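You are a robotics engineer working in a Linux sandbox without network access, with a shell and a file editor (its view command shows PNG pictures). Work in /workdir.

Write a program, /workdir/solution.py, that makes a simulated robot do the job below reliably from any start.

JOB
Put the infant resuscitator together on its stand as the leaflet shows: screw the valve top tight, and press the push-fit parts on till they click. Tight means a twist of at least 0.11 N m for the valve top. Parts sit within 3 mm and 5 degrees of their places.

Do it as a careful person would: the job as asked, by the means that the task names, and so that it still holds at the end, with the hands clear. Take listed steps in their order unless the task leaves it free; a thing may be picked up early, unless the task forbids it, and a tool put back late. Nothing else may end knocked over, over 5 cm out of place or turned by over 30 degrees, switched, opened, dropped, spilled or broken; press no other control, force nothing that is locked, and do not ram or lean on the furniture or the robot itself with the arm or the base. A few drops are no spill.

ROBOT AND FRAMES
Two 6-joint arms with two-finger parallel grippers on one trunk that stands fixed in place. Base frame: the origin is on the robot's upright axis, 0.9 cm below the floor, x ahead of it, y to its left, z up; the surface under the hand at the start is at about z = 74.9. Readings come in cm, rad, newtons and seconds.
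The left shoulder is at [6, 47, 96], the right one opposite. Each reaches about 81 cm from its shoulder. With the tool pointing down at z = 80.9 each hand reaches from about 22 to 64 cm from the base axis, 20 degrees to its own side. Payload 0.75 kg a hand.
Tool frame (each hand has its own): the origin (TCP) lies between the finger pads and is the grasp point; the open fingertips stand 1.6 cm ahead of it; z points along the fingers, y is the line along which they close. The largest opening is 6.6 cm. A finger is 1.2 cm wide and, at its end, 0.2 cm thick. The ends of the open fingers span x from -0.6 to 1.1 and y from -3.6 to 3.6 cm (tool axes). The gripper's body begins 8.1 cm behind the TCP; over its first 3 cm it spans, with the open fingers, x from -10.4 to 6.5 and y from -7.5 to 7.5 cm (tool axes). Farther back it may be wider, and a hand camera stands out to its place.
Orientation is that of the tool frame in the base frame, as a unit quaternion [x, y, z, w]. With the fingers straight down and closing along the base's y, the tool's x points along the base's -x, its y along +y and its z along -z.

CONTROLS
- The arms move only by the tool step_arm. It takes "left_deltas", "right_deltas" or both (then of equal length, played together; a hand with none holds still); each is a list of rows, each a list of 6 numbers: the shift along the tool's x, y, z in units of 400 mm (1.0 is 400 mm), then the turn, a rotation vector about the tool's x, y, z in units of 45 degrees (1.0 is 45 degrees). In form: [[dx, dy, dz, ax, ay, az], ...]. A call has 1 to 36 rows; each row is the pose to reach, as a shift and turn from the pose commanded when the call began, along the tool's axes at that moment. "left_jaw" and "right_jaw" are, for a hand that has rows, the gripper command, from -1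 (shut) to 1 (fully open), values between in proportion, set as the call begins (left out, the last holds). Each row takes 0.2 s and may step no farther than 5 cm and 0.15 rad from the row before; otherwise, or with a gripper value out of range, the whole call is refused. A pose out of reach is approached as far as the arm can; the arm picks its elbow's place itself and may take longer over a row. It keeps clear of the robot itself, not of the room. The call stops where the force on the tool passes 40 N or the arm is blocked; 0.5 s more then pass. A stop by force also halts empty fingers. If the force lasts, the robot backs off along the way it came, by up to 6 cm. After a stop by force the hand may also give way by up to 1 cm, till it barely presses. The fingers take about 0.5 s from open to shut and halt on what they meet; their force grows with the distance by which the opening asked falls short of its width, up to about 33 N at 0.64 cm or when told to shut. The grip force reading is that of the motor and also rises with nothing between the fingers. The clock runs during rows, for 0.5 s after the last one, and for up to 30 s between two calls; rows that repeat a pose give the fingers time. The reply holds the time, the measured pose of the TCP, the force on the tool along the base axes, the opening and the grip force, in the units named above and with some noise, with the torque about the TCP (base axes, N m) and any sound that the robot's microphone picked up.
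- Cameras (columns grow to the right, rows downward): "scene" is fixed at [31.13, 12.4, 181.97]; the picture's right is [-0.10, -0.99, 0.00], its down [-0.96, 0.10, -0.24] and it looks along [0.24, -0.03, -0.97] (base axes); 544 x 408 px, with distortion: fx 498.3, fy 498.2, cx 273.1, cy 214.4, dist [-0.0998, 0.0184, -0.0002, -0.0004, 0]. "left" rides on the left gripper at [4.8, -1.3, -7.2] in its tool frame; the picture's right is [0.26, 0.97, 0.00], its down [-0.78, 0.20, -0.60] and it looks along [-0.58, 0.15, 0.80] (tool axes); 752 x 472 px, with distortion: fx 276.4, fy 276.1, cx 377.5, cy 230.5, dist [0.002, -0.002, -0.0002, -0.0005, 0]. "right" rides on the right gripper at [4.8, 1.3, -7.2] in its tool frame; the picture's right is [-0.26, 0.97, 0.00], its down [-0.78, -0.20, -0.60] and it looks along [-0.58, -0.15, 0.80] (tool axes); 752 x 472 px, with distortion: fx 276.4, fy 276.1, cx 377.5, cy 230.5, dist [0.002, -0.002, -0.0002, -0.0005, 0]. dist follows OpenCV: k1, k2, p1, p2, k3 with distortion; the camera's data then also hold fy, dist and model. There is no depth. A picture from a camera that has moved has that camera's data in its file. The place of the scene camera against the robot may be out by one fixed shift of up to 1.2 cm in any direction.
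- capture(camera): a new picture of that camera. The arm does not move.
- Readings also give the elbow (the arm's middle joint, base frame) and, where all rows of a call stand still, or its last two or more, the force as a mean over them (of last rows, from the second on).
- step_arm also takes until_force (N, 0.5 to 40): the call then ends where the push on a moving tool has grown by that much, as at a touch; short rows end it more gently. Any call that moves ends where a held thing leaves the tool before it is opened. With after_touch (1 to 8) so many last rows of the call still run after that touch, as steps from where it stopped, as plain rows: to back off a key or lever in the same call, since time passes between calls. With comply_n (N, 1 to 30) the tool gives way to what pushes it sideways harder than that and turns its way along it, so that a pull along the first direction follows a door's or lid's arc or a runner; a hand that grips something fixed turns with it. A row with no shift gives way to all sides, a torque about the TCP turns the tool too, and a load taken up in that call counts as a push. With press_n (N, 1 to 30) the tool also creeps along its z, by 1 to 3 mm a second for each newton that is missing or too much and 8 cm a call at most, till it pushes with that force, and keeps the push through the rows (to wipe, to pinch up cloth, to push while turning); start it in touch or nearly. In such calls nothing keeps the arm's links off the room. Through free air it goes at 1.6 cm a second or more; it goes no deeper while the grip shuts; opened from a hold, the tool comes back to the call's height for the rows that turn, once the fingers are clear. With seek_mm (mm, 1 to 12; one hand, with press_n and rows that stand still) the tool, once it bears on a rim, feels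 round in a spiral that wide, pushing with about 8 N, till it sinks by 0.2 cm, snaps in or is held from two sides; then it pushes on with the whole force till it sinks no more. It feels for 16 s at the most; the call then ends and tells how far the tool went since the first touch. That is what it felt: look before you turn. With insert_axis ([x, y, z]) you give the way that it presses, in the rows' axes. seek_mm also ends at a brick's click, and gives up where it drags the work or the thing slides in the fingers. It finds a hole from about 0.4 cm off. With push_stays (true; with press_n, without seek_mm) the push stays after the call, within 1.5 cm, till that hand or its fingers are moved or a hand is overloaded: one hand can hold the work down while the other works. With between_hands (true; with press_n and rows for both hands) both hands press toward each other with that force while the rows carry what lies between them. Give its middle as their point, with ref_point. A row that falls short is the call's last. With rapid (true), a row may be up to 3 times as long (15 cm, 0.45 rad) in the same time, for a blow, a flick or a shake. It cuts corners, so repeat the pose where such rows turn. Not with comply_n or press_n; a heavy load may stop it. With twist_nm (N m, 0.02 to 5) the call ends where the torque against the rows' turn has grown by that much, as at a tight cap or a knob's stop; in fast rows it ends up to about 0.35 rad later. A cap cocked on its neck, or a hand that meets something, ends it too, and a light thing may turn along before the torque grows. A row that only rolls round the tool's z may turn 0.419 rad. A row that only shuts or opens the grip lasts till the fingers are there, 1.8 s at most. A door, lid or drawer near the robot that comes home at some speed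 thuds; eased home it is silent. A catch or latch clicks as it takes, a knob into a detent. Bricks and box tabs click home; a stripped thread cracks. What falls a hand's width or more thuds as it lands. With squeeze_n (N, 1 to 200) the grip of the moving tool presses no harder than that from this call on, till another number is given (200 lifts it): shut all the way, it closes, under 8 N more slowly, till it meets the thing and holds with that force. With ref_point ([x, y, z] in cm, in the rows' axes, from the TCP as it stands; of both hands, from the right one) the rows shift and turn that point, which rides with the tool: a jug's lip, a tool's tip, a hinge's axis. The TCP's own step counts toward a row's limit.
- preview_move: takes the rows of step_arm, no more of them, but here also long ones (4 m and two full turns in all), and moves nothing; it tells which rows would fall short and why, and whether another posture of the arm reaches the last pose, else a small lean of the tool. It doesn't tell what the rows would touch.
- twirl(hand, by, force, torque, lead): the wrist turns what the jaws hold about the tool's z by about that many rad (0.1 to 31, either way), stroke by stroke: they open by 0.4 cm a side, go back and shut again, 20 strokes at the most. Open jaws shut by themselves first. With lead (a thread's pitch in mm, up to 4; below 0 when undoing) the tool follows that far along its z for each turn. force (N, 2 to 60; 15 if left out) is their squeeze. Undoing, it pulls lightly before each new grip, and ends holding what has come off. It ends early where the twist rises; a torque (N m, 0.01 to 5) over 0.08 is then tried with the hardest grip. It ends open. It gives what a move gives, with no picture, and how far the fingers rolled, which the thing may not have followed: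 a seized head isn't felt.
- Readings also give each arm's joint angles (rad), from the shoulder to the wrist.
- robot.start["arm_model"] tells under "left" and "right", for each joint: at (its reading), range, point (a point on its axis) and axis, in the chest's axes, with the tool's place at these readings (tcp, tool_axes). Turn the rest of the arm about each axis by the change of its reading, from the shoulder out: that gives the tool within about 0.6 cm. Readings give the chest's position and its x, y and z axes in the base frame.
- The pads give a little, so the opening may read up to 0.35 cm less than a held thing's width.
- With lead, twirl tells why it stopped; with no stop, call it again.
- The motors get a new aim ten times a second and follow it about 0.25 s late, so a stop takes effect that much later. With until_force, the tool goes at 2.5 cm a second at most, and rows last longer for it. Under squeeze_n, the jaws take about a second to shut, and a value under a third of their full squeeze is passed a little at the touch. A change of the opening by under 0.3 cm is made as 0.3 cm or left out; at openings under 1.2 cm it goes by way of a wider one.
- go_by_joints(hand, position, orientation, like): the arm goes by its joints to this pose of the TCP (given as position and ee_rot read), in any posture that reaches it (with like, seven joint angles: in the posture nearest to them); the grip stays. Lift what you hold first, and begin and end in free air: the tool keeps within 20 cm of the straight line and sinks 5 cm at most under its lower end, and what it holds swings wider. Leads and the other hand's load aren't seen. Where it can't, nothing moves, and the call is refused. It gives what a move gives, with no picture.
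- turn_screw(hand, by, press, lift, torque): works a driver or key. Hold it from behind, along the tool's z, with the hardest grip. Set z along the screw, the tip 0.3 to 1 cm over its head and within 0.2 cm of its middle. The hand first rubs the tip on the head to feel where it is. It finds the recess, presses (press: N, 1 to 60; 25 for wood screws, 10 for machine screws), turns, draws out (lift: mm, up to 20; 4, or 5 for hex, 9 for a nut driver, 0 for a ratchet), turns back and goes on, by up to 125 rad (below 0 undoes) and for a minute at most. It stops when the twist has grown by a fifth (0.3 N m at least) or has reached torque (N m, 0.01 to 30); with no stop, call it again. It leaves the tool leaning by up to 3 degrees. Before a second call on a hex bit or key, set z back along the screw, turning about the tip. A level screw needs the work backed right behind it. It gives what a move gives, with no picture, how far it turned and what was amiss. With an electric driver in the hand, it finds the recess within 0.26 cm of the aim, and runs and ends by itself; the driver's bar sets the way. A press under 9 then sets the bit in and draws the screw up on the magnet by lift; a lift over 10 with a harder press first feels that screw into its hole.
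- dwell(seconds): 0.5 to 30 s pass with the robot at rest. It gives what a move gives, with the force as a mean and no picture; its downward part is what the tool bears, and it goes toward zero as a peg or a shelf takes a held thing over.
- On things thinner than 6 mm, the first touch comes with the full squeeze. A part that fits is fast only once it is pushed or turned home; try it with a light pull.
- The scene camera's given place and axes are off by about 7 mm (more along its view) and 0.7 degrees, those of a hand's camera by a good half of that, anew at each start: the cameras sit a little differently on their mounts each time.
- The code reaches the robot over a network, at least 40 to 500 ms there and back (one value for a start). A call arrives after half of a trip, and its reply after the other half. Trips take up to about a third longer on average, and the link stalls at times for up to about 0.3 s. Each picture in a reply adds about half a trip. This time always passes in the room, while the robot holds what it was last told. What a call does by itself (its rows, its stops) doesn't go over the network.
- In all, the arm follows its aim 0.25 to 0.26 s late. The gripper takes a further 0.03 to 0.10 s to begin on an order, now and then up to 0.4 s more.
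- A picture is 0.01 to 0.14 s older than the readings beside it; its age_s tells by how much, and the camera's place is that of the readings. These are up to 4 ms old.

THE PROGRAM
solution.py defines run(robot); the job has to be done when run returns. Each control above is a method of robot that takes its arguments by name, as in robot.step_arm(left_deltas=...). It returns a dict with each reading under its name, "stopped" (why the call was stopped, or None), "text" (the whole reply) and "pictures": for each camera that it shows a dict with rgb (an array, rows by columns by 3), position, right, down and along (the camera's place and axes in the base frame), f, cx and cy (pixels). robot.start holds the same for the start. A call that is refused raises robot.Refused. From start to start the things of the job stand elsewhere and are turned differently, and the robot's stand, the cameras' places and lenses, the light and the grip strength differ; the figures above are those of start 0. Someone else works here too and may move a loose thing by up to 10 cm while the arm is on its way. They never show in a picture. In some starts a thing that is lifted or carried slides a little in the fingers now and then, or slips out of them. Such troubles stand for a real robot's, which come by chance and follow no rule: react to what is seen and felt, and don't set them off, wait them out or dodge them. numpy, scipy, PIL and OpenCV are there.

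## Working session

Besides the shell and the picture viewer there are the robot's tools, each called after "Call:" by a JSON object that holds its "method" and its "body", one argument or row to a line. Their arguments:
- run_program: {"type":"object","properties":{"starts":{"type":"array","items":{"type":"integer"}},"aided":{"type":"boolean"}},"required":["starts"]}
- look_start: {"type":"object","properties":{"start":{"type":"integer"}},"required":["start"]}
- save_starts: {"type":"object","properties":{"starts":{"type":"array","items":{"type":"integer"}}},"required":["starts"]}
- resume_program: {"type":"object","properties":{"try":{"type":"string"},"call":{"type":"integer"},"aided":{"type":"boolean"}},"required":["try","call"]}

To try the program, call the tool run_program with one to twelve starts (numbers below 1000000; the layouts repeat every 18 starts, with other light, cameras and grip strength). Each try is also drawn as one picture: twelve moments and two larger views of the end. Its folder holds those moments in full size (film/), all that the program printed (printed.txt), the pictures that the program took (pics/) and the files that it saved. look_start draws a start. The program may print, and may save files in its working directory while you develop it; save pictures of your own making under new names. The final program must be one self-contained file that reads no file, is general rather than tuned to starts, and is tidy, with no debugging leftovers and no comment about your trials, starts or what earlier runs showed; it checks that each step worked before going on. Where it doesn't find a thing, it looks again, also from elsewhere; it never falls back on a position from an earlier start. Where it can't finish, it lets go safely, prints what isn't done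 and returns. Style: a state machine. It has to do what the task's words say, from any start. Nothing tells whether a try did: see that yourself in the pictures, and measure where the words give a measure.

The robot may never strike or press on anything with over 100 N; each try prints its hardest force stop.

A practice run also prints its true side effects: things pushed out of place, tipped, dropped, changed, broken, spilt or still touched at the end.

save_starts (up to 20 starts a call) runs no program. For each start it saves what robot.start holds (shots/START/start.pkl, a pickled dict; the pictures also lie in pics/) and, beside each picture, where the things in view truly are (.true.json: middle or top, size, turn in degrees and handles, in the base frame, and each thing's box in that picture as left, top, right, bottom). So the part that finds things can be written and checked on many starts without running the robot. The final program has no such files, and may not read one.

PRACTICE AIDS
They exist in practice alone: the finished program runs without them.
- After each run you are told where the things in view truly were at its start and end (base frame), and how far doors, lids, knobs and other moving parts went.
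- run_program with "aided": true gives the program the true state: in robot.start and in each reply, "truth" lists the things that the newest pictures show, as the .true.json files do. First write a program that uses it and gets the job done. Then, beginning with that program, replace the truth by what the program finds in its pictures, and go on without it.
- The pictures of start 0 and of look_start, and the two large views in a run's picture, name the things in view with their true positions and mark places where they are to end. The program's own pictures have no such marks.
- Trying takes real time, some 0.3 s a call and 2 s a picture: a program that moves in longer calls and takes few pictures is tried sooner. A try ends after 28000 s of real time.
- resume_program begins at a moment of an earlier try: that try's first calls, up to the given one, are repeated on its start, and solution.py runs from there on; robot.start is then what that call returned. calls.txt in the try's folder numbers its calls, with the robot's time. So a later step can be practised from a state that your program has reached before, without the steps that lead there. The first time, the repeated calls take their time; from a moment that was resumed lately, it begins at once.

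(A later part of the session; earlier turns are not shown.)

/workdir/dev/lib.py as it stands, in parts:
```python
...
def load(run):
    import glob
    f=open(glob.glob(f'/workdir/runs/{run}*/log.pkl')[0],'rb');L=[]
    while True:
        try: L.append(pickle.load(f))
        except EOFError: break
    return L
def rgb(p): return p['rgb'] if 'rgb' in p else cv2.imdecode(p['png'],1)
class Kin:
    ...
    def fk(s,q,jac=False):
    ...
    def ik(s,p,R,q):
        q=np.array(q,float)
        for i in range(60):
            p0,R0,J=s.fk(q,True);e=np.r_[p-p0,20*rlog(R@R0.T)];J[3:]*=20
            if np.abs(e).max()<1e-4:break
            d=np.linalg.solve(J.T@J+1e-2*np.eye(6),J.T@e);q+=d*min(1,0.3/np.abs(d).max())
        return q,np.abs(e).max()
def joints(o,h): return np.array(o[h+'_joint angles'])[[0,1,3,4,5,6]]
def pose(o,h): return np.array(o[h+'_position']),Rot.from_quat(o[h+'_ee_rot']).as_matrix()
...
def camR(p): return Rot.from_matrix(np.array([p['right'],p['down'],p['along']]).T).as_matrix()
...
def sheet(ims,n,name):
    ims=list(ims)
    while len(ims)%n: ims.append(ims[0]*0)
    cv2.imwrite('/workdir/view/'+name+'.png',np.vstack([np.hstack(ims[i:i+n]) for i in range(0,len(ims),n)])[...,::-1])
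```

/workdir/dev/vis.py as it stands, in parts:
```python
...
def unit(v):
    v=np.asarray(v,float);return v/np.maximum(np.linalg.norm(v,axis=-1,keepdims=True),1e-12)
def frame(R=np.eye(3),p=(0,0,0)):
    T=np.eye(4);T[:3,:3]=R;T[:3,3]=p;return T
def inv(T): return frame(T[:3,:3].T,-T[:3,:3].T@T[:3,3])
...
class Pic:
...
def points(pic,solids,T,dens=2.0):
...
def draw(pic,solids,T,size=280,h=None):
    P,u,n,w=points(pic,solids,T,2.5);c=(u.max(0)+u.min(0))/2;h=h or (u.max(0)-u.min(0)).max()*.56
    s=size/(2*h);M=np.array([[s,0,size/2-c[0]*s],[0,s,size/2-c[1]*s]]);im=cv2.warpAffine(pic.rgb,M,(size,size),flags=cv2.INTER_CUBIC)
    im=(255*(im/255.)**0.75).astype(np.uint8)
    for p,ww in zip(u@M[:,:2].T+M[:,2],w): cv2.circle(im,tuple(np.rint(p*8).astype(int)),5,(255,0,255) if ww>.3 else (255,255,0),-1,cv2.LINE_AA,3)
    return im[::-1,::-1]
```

View /workdir/view/a.png

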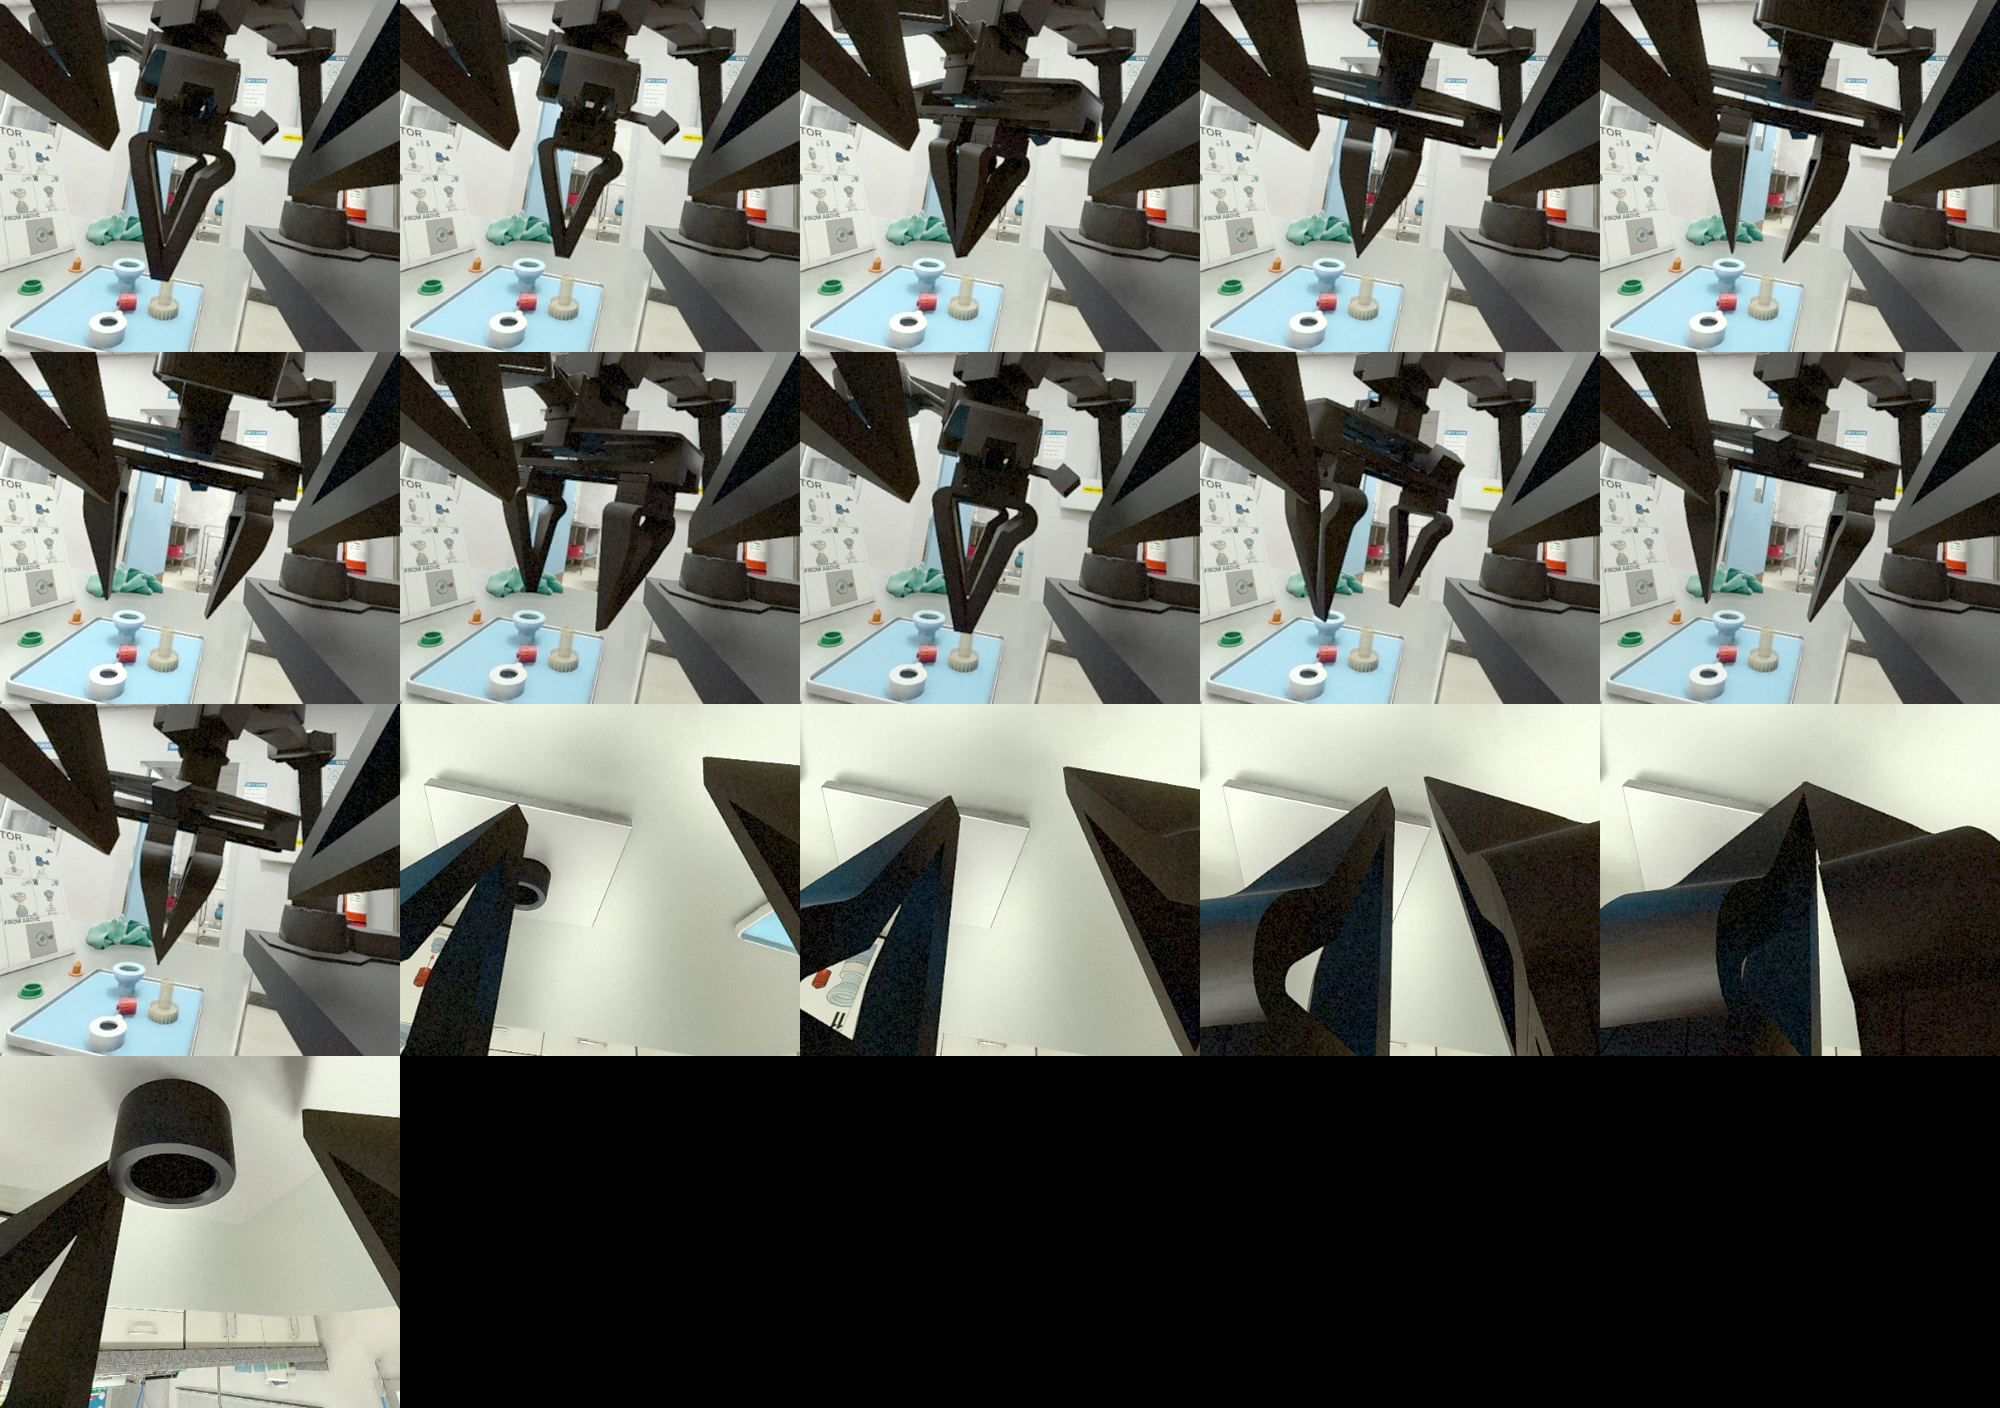

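```bash
cd /workdir/dev
python3 -c "
from lib import *
for run,lo,hi in (('005',270,284),('006',63,70),('006',82,88)):
    L=load(run);h='right';K=Kin(L[0][3]['arm_model'][h],np.array([0,0,96.]))
    for n,name,kw,o in L:
        if name=='note' and kw.get('hand')==h:cmd=kw
        if name=='step_arm' and lo<=n<hi:
            q=joints(o,h);qc=K.ik(cmd['p'],cmd['R'],q)[0];J=K.fk(q,True)[2];F=np.array(o.get(h+'_mean force',o[h+'_ft_force']));t=-J.T@np.r_[F/100,o[h+'_torque']]
            print(n,'q',q,'lag',np.round((qc-q)*1000),'tau',t,F,o[h+'_torque'],o[h+'_grasp_force'])
"

```

```text
270 q [ 0.77  0.58  1.45 -0.01  1.1  -0.02] lag [ 1.  3. 12.  5. -9.  2.] tau [-0.04  1.96  1.39 -0.12  0.06 -0.04] [1.  1.2 4.2] [-0.12, 0.24, -0.04] 0.0
272 q [ 0.77  0.7   1.48 -0.01  0.95 -0.02] lag [  1.   4.  11.   5. -10.   1.] tau [-0.07  2.18  1.54 -0.12  0.14 -0.05] [1.3 1.6 4.3] [-0.14, 0.25, -0.05] 0.0
274 q [ 0.78  0.7   1.48  0.    0.95 -0.01] lag [-6.  2. 11. -0. -8. -1.] tau [-0.46  2.57  0.76 -0.5  -0.58  0.01] [-1.66 -0.34  6.46] [0.1, 0.52, 0.01] 32.7
276 q [ 0.77  0.7   1.48 -0.    1.03  0.01] lag [  3. -67.  -5.   2.   8. -25.] tau [ 0.12 -8.61  1.21 -0.49  4.48 -0.25] [ 13.16  13.12 -26.26] [0.55, -0.08, -0.27] 33.1
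278 q [ 0.77  0.69  1.49 -0.    0.98 -0.01] lag [  3.   9.   1.   2. -38.  -1.] tau [-0.06  4.27 -0.73 -0.4  -2.48 -0.04] [-6.73 -6.17 13.65] [-0.11, 0.7, -0.05] 33.1
280 q [ 0.69  0.77  1.38  0.02  1.01 -0.14] lag [-58.  -6.  -2. -21. -11. -15.] tau [-4.65 -3.02 -5.54 -2.03 -2.9  -0.22] [-17.95  -2.24  -0.6 ] [0.39, 0.1, -0.23] 32.6
282 q [ 0.66  0.77  1.38  0.01  1.01 -0.15] lag [-31.  -6.   5. -12. -12.  -6.] tau [-2.6  -2.25 -4.56 -1.07 -2.35 -0.1 ] [-13.89  -4.03  -0.13] [0.32, -0.18, -0.11] 1.8
283 q [ 0.63  0.72  1.37 -0.01  1.09 -0.15] lag [  3. -27.  -3.   5.   1.  -1.] tau [ 0.18 -3.01 -0.98 -0.06  0.67 -0.07] [ 1.37  0.72 -7.19] [0.25, -0.22, -0.07] 0.1
63 q [ 0.61  0.89  1.01 -0.04  0.9   0.11] lag [  2.   6. -11.   2.  -0.  -3.] tau [-0.04 -1.5  -4.65 -0.03 -3.21  0.01] [-15.9 -10.8   1.4] [0.15, -0.28, 0.01] 0.0
65 q [ 0.61  0.99  1.   -0.04  0.81  0.1 ] lag [  2.  -0.  11.  -4. -15.   6.] tau [ 0.22  1.2  -1.13 -0.03 -1.48 -0.05] [-6.5 -4.8  4.9] [-0.12, 0.27, -0.04] 0.0
67 q [ 0.59  0.99  1.   -0.04  0.81  0.1 ] lag [ 18.  -0.  11.  -0. -12.  12.] tau [ 1.39  0.36 -2.65 -0.21 -2.1   0.04] [-10.71 -10.39   4.6 ] [0.84, 0.16, 0.34] 32.9
69 q [ 0.61  0.81  1.36  0.2   0.65 -0.51] lag [ 167.  -34.   76.   94.   -7. -237.] tau [ 0.07  0.93  0.41 -0.31  0.07 -0.09] [-0.4 -0.5  1.6] [0.4, 0.11, 0.02] 31.0
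82 q [0.83 0.78 1.38 0.   0.99 0.04] lag [ 1. -4. -1. -0. -4. -3.] tau [ 0.32  2.02  1.8   0.15  0.37 -0.  ] [2.9 2.2 3.3] [-0.28, 0.19, 0.0] 25.6
83 q [0.83 0.8  1.38 0.   0.97 0.04] lag [ 1. -5. -1. -0. -4. -3.] tau [-0.73  1.64  1.27 -0.18  0.12  0.04] [0.6 2.7 3. ] [-0.28, 0.21, 0.04] 25.4
84 q [0.83 0.81 1.38 0.   0.96 0.04] lag [ 1. -4. -1. -0. -2. -3.] tau [0.36 2.37 1.86 0.19 0.33 0.02] [2.7 1.8 4. ] [-0.26, 0.15, 0.02] 25.6
85 q [0.83 0.81 1.38 0.   0.96 0.04] lag [  1.   6.  -2.  -0. -11.  -3.] tau [ 0.19  5.98  1.61  0.09 -1.26  0.01] [-2.3 -3.1 14.5] [-0.36, 0.3, 0.01] 25.2
86 q [0.83 0.81 1.38 0.   0.96 0.04] lag [  1.  18.  -3.  -0. -23.  -3.] tau [-0.14 10.03  1.56 -0.04 -2.86 -0.02] [-7.6 -7.8 25.9] [-0.49, 0.42, -0.02] 25.7
87 q [0.83 0.81 1.38 0.   0.96 0.04] lag [  1.  31.  -5.  -0. -34.  -1.] tau [ 0.44 12.12  0.08  0.11 -4.74 -0.04] [-12.9 -15.2  34. ] [-0.52, 0.48, -0.04] 25.9
```

```bash
cd /workdir/dev
cat >> vis.py <<'E'
from scipy.spatial import ConvexHull
class Hull:
    def __init__(s,corners):
        s.v=np.array(corners,float);h=ConvexHull(s.v);s.planes=h.equations;E=[]
        for i,nb in enumerate(h.neighbors):
            for k,j in enumerate(nb):
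                if j>i and s.planes[i,:3]@s.planes[j,:3]<.9999:E.append((i,j,*np.delete(h.simplices[i],k)))
        s.E=E
    def edges(s,eye,step):
        front=s.planes@np.r_[eye,1]>0;P=[np.zeros((0,3))];T=[np.zeros((0,3))];K=[np.zeros(0,bool)]
        for i,j,a,b in s.E:
            if front[i]!=front[j]:
                d=s.v[b]-s.v[a];m=int(np.clip(np.linalg.norm(d)/step,1,60));P.append(s.v[a]+np.outer((np.arange(m)+.5)/m,d));T.append(np.tile(unit(d),(m,1)));K.append(np.full(m,True))
        P,T,K=np.vstack(P),np.vstack(T),np.concatenate(K);k=P[:,2]>-2.4
        return P[k],T[k],K[k]
    def hides(s,points,eye):
        d=unit(eye-points)@s.planes[:,:3].T;h=points@s.planes[:,:3].T+s.planes[:,3];t=-h/(d+1e-12)
        return np.where(d>0,t,np.inf).min(1)>np.maximum(np.where(d<0,t,-np.inf).max(1),0)+.03
E
cat > fing.py <<'E'
from lib import *
from vis import *
par=dict(xa=-.45,xb=.6,i0=0.,t0=.2,XA=-1.3,XB=2.4,i1=.35,t1=1.6,tA=1.6,zt=1.6)
def mk(g,xa,xb,i0,t0,XA,XB,i1,t1,tA,zt):
    v=np.array([(xa,i0,1.6),(xb,i0,zt),(xa,t0,1.6),(xb,t0,zt),(XA,i1,-2.5),(XB,i1,-2.5),(XA,tA,-2.5),(XB,t1,-2.5)])+[0,g/2,0]
    return [Hull(v),Hull(v*[1,-1,1])]
if __name__=='__main__':
  L=load('006');V={'left':[],'right':[]};part=0
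  for n,name,kw,o in L:
    if name=='note' and 'part' in kw: part=kw['part']
    if name=='step_arm':last=o
    if name=='capture' and part=='fingers':
        h,p=list(o['pictures'].items())[0];pm,Rm=pose(last,h);X=inv(frame(camR(p),p['position']))@frame(Rm,pm);K=Kin(L[0][3]['arm_model'][h],np.array([0,0,96.]))
        V[h].append((Pic(p,rgb(p)),last[h+'_finger_gap'],X));print(h,last[h+'_finger_gap'],inv(X)[:3,3],Rm.T@(K.fk(joints(last,h))[0]-pm))
  ims=[]
  for h in V:
    for pic,g,X in V[h][0:5:2]: ims.append(draw(pic,mk(g,**par),X,600,h=230))
  sheet(ims,3,'a')
E
python3 fing.py
```

```text
left 6.6 [ 4.82 -1.3  -7.26] [-0.03 -0.03 -0.02]
left 5.29 [ 4.82 -1.28 -7.26] [-0.03 -0.02 -0.02]
left 4.0 [ 4.82 -1.28 -7.26] [-0.03 -0.02 -0.02]
left 2.6 [ 4.82 -1.28 -7.26] [-0.03 -0.02 -0.02]
left 1.31 [ 4.82 -1.28 -7.26] [-0.03 -0.02 -0.02]
left 0.39 [ 4.82 -1.28 -7.26] [-0.03 -0.02 -0.02]
left 0.0 [ 4.82 -1.28 -7.26] [-0.03 -0.02 -0.02]
left 6.6 [ 4.82 -1.28 -7.26] [-0.03 -0.02 -0.02]
right 6.6 [ 4.84  1.32 -7.37] [ 0.04  0.05 -0.04]
right 5.29 [ 4.81  1.32 -7.36] [ 0.02 -0.04  0.  ]
right 4.0 [ 4.82  1.35 -7.35] [-0.02 -0.   -0.02]
right 2.6 [ 4.81  1.33 -7.36] [-0.01  0.   -0.02]
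right 1.31 [ 4.79  1.35 -7.38] [-0.02 -0.   -0.02]
right 0.39 [ 4.79  1.33 -7.39] [-0.02  0.   -0.02]
right 0.0 [ 4.78  1.34 -7.39] [-0.01  0.03 -0.02]
right 6.6 [ 4.8   1.34 -7.38] [-0.02 -0.02 -0.02]
```

View /workdir/view/a.png

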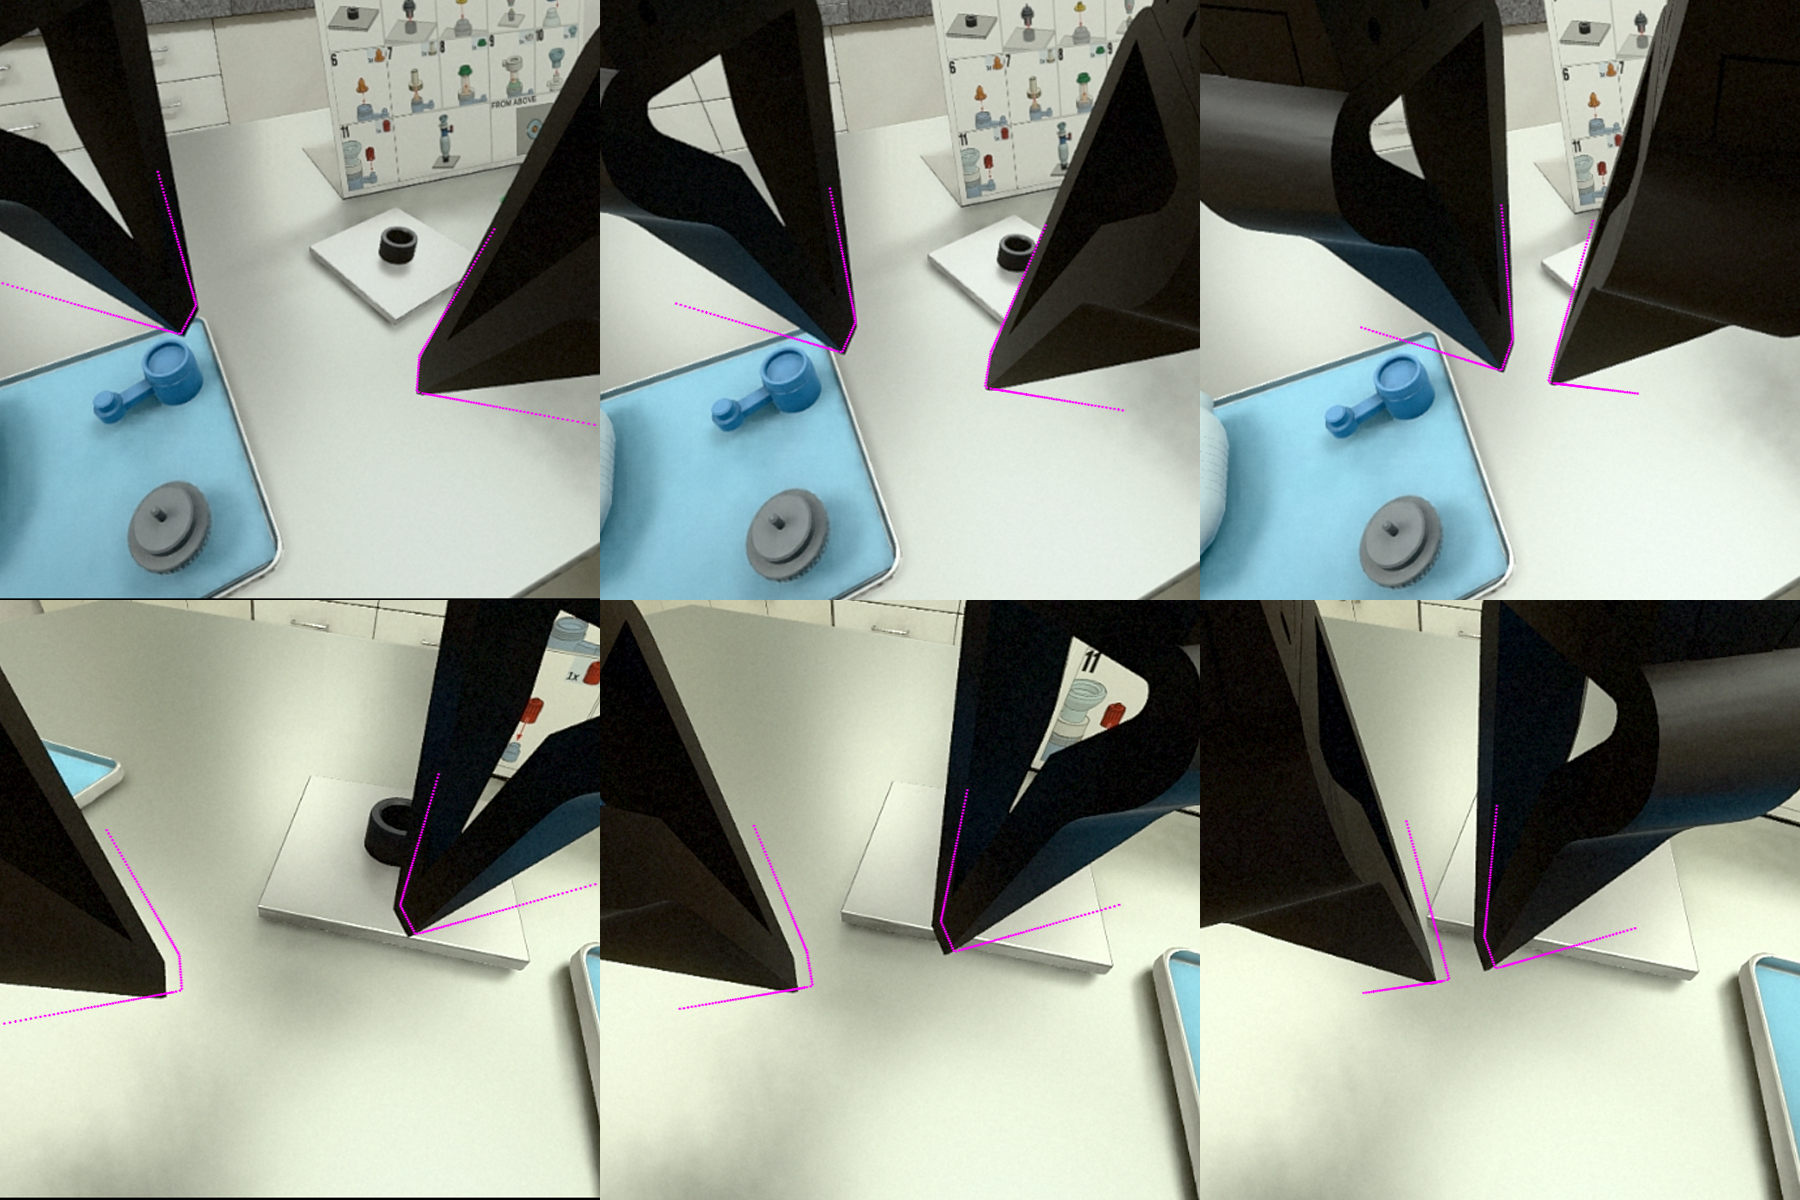

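```bash
cd /workdir && ls -la . dev runs view && cat solution.py
```

```text
.:
total 40
drwxr-xr-x  8 agent agent 4096 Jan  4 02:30 .
drwxr-xr-x 22 root  root  4096 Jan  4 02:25 ..
drwxr-xr-x  3 agent agent 4096 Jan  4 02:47 dev
drwxr-xr-x  2 agent agent 4096 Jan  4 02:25 pics
drwxr-xr-x  7 agent agent 4096 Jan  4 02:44 runs
drwxr-xr-x 20 agent agent 4096 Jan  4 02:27 shots
-rw-r--r--  1 agent agent 1951 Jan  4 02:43 solution.py
drwxr-xr-x  3 agent agent 4096 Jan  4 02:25 start0
drwxr-xr-x  2 agent agent 4096 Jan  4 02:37 view

dev:
total 880
drwxr-xr-x 3 agent agent   4096 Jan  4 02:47 .
drwxr-xr-x 8 agent agent   4096 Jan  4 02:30 ..
drwxr-xr-x 2 agent agent   4096 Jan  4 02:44 __pycache__
-rw-r--r-- 1 agent agent   2987 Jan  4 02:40 ba.py
-rw-r--r-- 1 agent agent    967 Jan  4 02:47 fing.py
-rw-r--r-- 1 agent agent   2234 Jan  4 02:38 fitshape.py
-rw-r--r-- 1 agent agent    916 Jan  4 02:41 fric.py
-rw-r--r-- 1 agent agent   1416 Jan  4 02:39 kinfit.py
-rw-r--r-- 1 agent agent   1582 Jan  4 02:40 kinfit2.py
-rw-r--r-- 1 agent agent   5288 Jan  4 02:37 lib.py
-rw-r--r-- 1 agent agent 710117 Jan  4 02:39 mask1.pkl
-rw-r--r-- 1 agent agent  99350 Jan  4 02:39 obs1.pkl
-rw-r--r-- 1 agent agent    898 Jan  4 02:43 ortho.py
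-rw-r--r-- 1 agent agent    981 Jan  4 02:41 plot.py
-rw-r--r-- 1 agent agent  11941 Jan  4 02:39 shapefit.pkl
-rw-r--r-- 1 agent agent   2454 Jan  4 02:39 shapes0.py
-rw-r--r-- 1 agent agent    860 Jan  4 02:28 tab.py
-rw-r--r-- 1 agent agent   9085 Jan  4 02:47 vis.py

runs:
total 28
drwxr-xr-x 7 agent agent 4096 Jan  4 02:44 .
drwxr-xr-x 8 agent agent 4096 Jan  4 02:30 ..
drwxr-xr-x 3 agent agent 4096 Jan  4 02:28 002_start1
drwxr-xr-x 4 agent agent 4096 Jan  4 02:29 003_start9
drwxr-xr-x 4 agent agent 4096 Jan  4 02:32 004_start1
drwxr-xr-x 4 agent agent 4096 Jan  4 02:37 005_start1
drwxr-xr-x 4 agent agent 4096 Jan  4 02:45 006_start17

view:
total 18416
drwxr-xr-x 2 agent agent    4096 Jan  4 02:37 .
drwxr-xr-x 8 agent agent    4096 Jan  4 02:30 ..
-rw-r--r-- 1 agent agent 2939082 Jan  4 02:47 a.png
-rw-r--r-- 1 agent agent 2969269 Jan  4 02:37 b.png
-rw-r--r-- 1 agent agent 2663311 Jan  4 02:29 l0.png
-rw-r--r-- 1 agent agent 2592026 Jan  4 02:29 l1.png
-rw-r--r-- 1 agent agent 2401907 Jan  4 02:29 l2.png
-rw-r--r-- 1 agent agent 2649433 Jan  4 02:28 m0.png
-rw-r--r-- 1 agent agent 2621614 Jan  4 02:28 m1.png
import sys; sys.path.insert(0,'/workdir/dev')
from lib import *
def extra(o): return [l for l in o['text'].split('\n') if not l.startswith(('left_','right_','chest','time','right joints','left joints'))]
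def run(robot):
    robot=Rec(robot)
    r=Arm(robot,'right');l=Arm(robot,'left')
    T=truth(robot.start);S=np.array(T['resuscitator stand']['centre'])
    l.go([42,12,95],tool(-45,10));l.go([44,-2,83],tool(-20,5))
    robot.note(part='fingers')
    for j in (1,.6,.2,-.2,-.6,-.85,-1,1):
        l.go(l.p,jaw=j,hold=3);l.see()
    l.go([42,12,95],tool(-45,10))
    r.go([42,-12,95],tool(45,10));r.go([44,-8,83],tool(20,0))
    for j in (1,.6,.2,-.2,-.6,-.85,-1,1):
        r.go(r.p,jaw=j,hold=3,quiet=True);r.see()
    robot.note(part='other')
    P=np.array([34,-6,92.]);r.go(P,tool(0,0))
    l.go([36,12,95],tool(-70,30))
    l.view(P+[0,0,4],tool(-90,65),21,off=(-.25,0))
    for yaw,j in ((0,-1),(45,-1),(90,-1),(90,0),(90,1),(45,1),(0,1),(-45,1),(-90,1),(-90,-1)):
        r.go(P,tool(yaw),jaw=j,hold=3,quiet=True);l.see()
    l.go([36,25,100],tool(-60,20))
    r.go(P,tool(30,20),jaw=1)
    robot.note(part='drag')
    r.go(S+[0,0,7]);r.see()
    r.go(S+[0,0,1.3],v=1);r.see()
    r.go(r.p,jaw=-1,hold=4);r.see()
    r.go([43,-6,r.p[2]],tool(75,20),v=0.6,hold=3);print(truth(r.see())['resuscitator stand'])
    r.go(r.p,jaw=1,hold=4)
    r.go(r.p+[0,0,6],v=0.5,hold=3)
    r.go(r.p+[-3,-4,0],tool(45,0),jaw=-1)
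    p0=r.p.copy();R0=r.R
    o=r.go(r.p+[0,0,-10],v=.4,until_force=15);print(extra(o))
    for k in range(2):o=r.go(r.p,hold=2);print(o['right_position'])
    o=r.go(r.p+[0,0,3]);print(o['right_position'])
    o=robot.go_by_joints(hand='right',position=list(p0),orientation=list(Rot.from_matrix(R0).as_quat()));print(o['right_position'],p0,extra(o));r.p=p0
    r.go(r.p+[0,0,-4],v=.5)
    for k in range(12):
        o=r.go(r.p+[0,0,-.6]);print(extra(o))
        if o['stopped']:break
    r.go(r.p,hold=2)
    r.go(r.p+[0,0,10])
```

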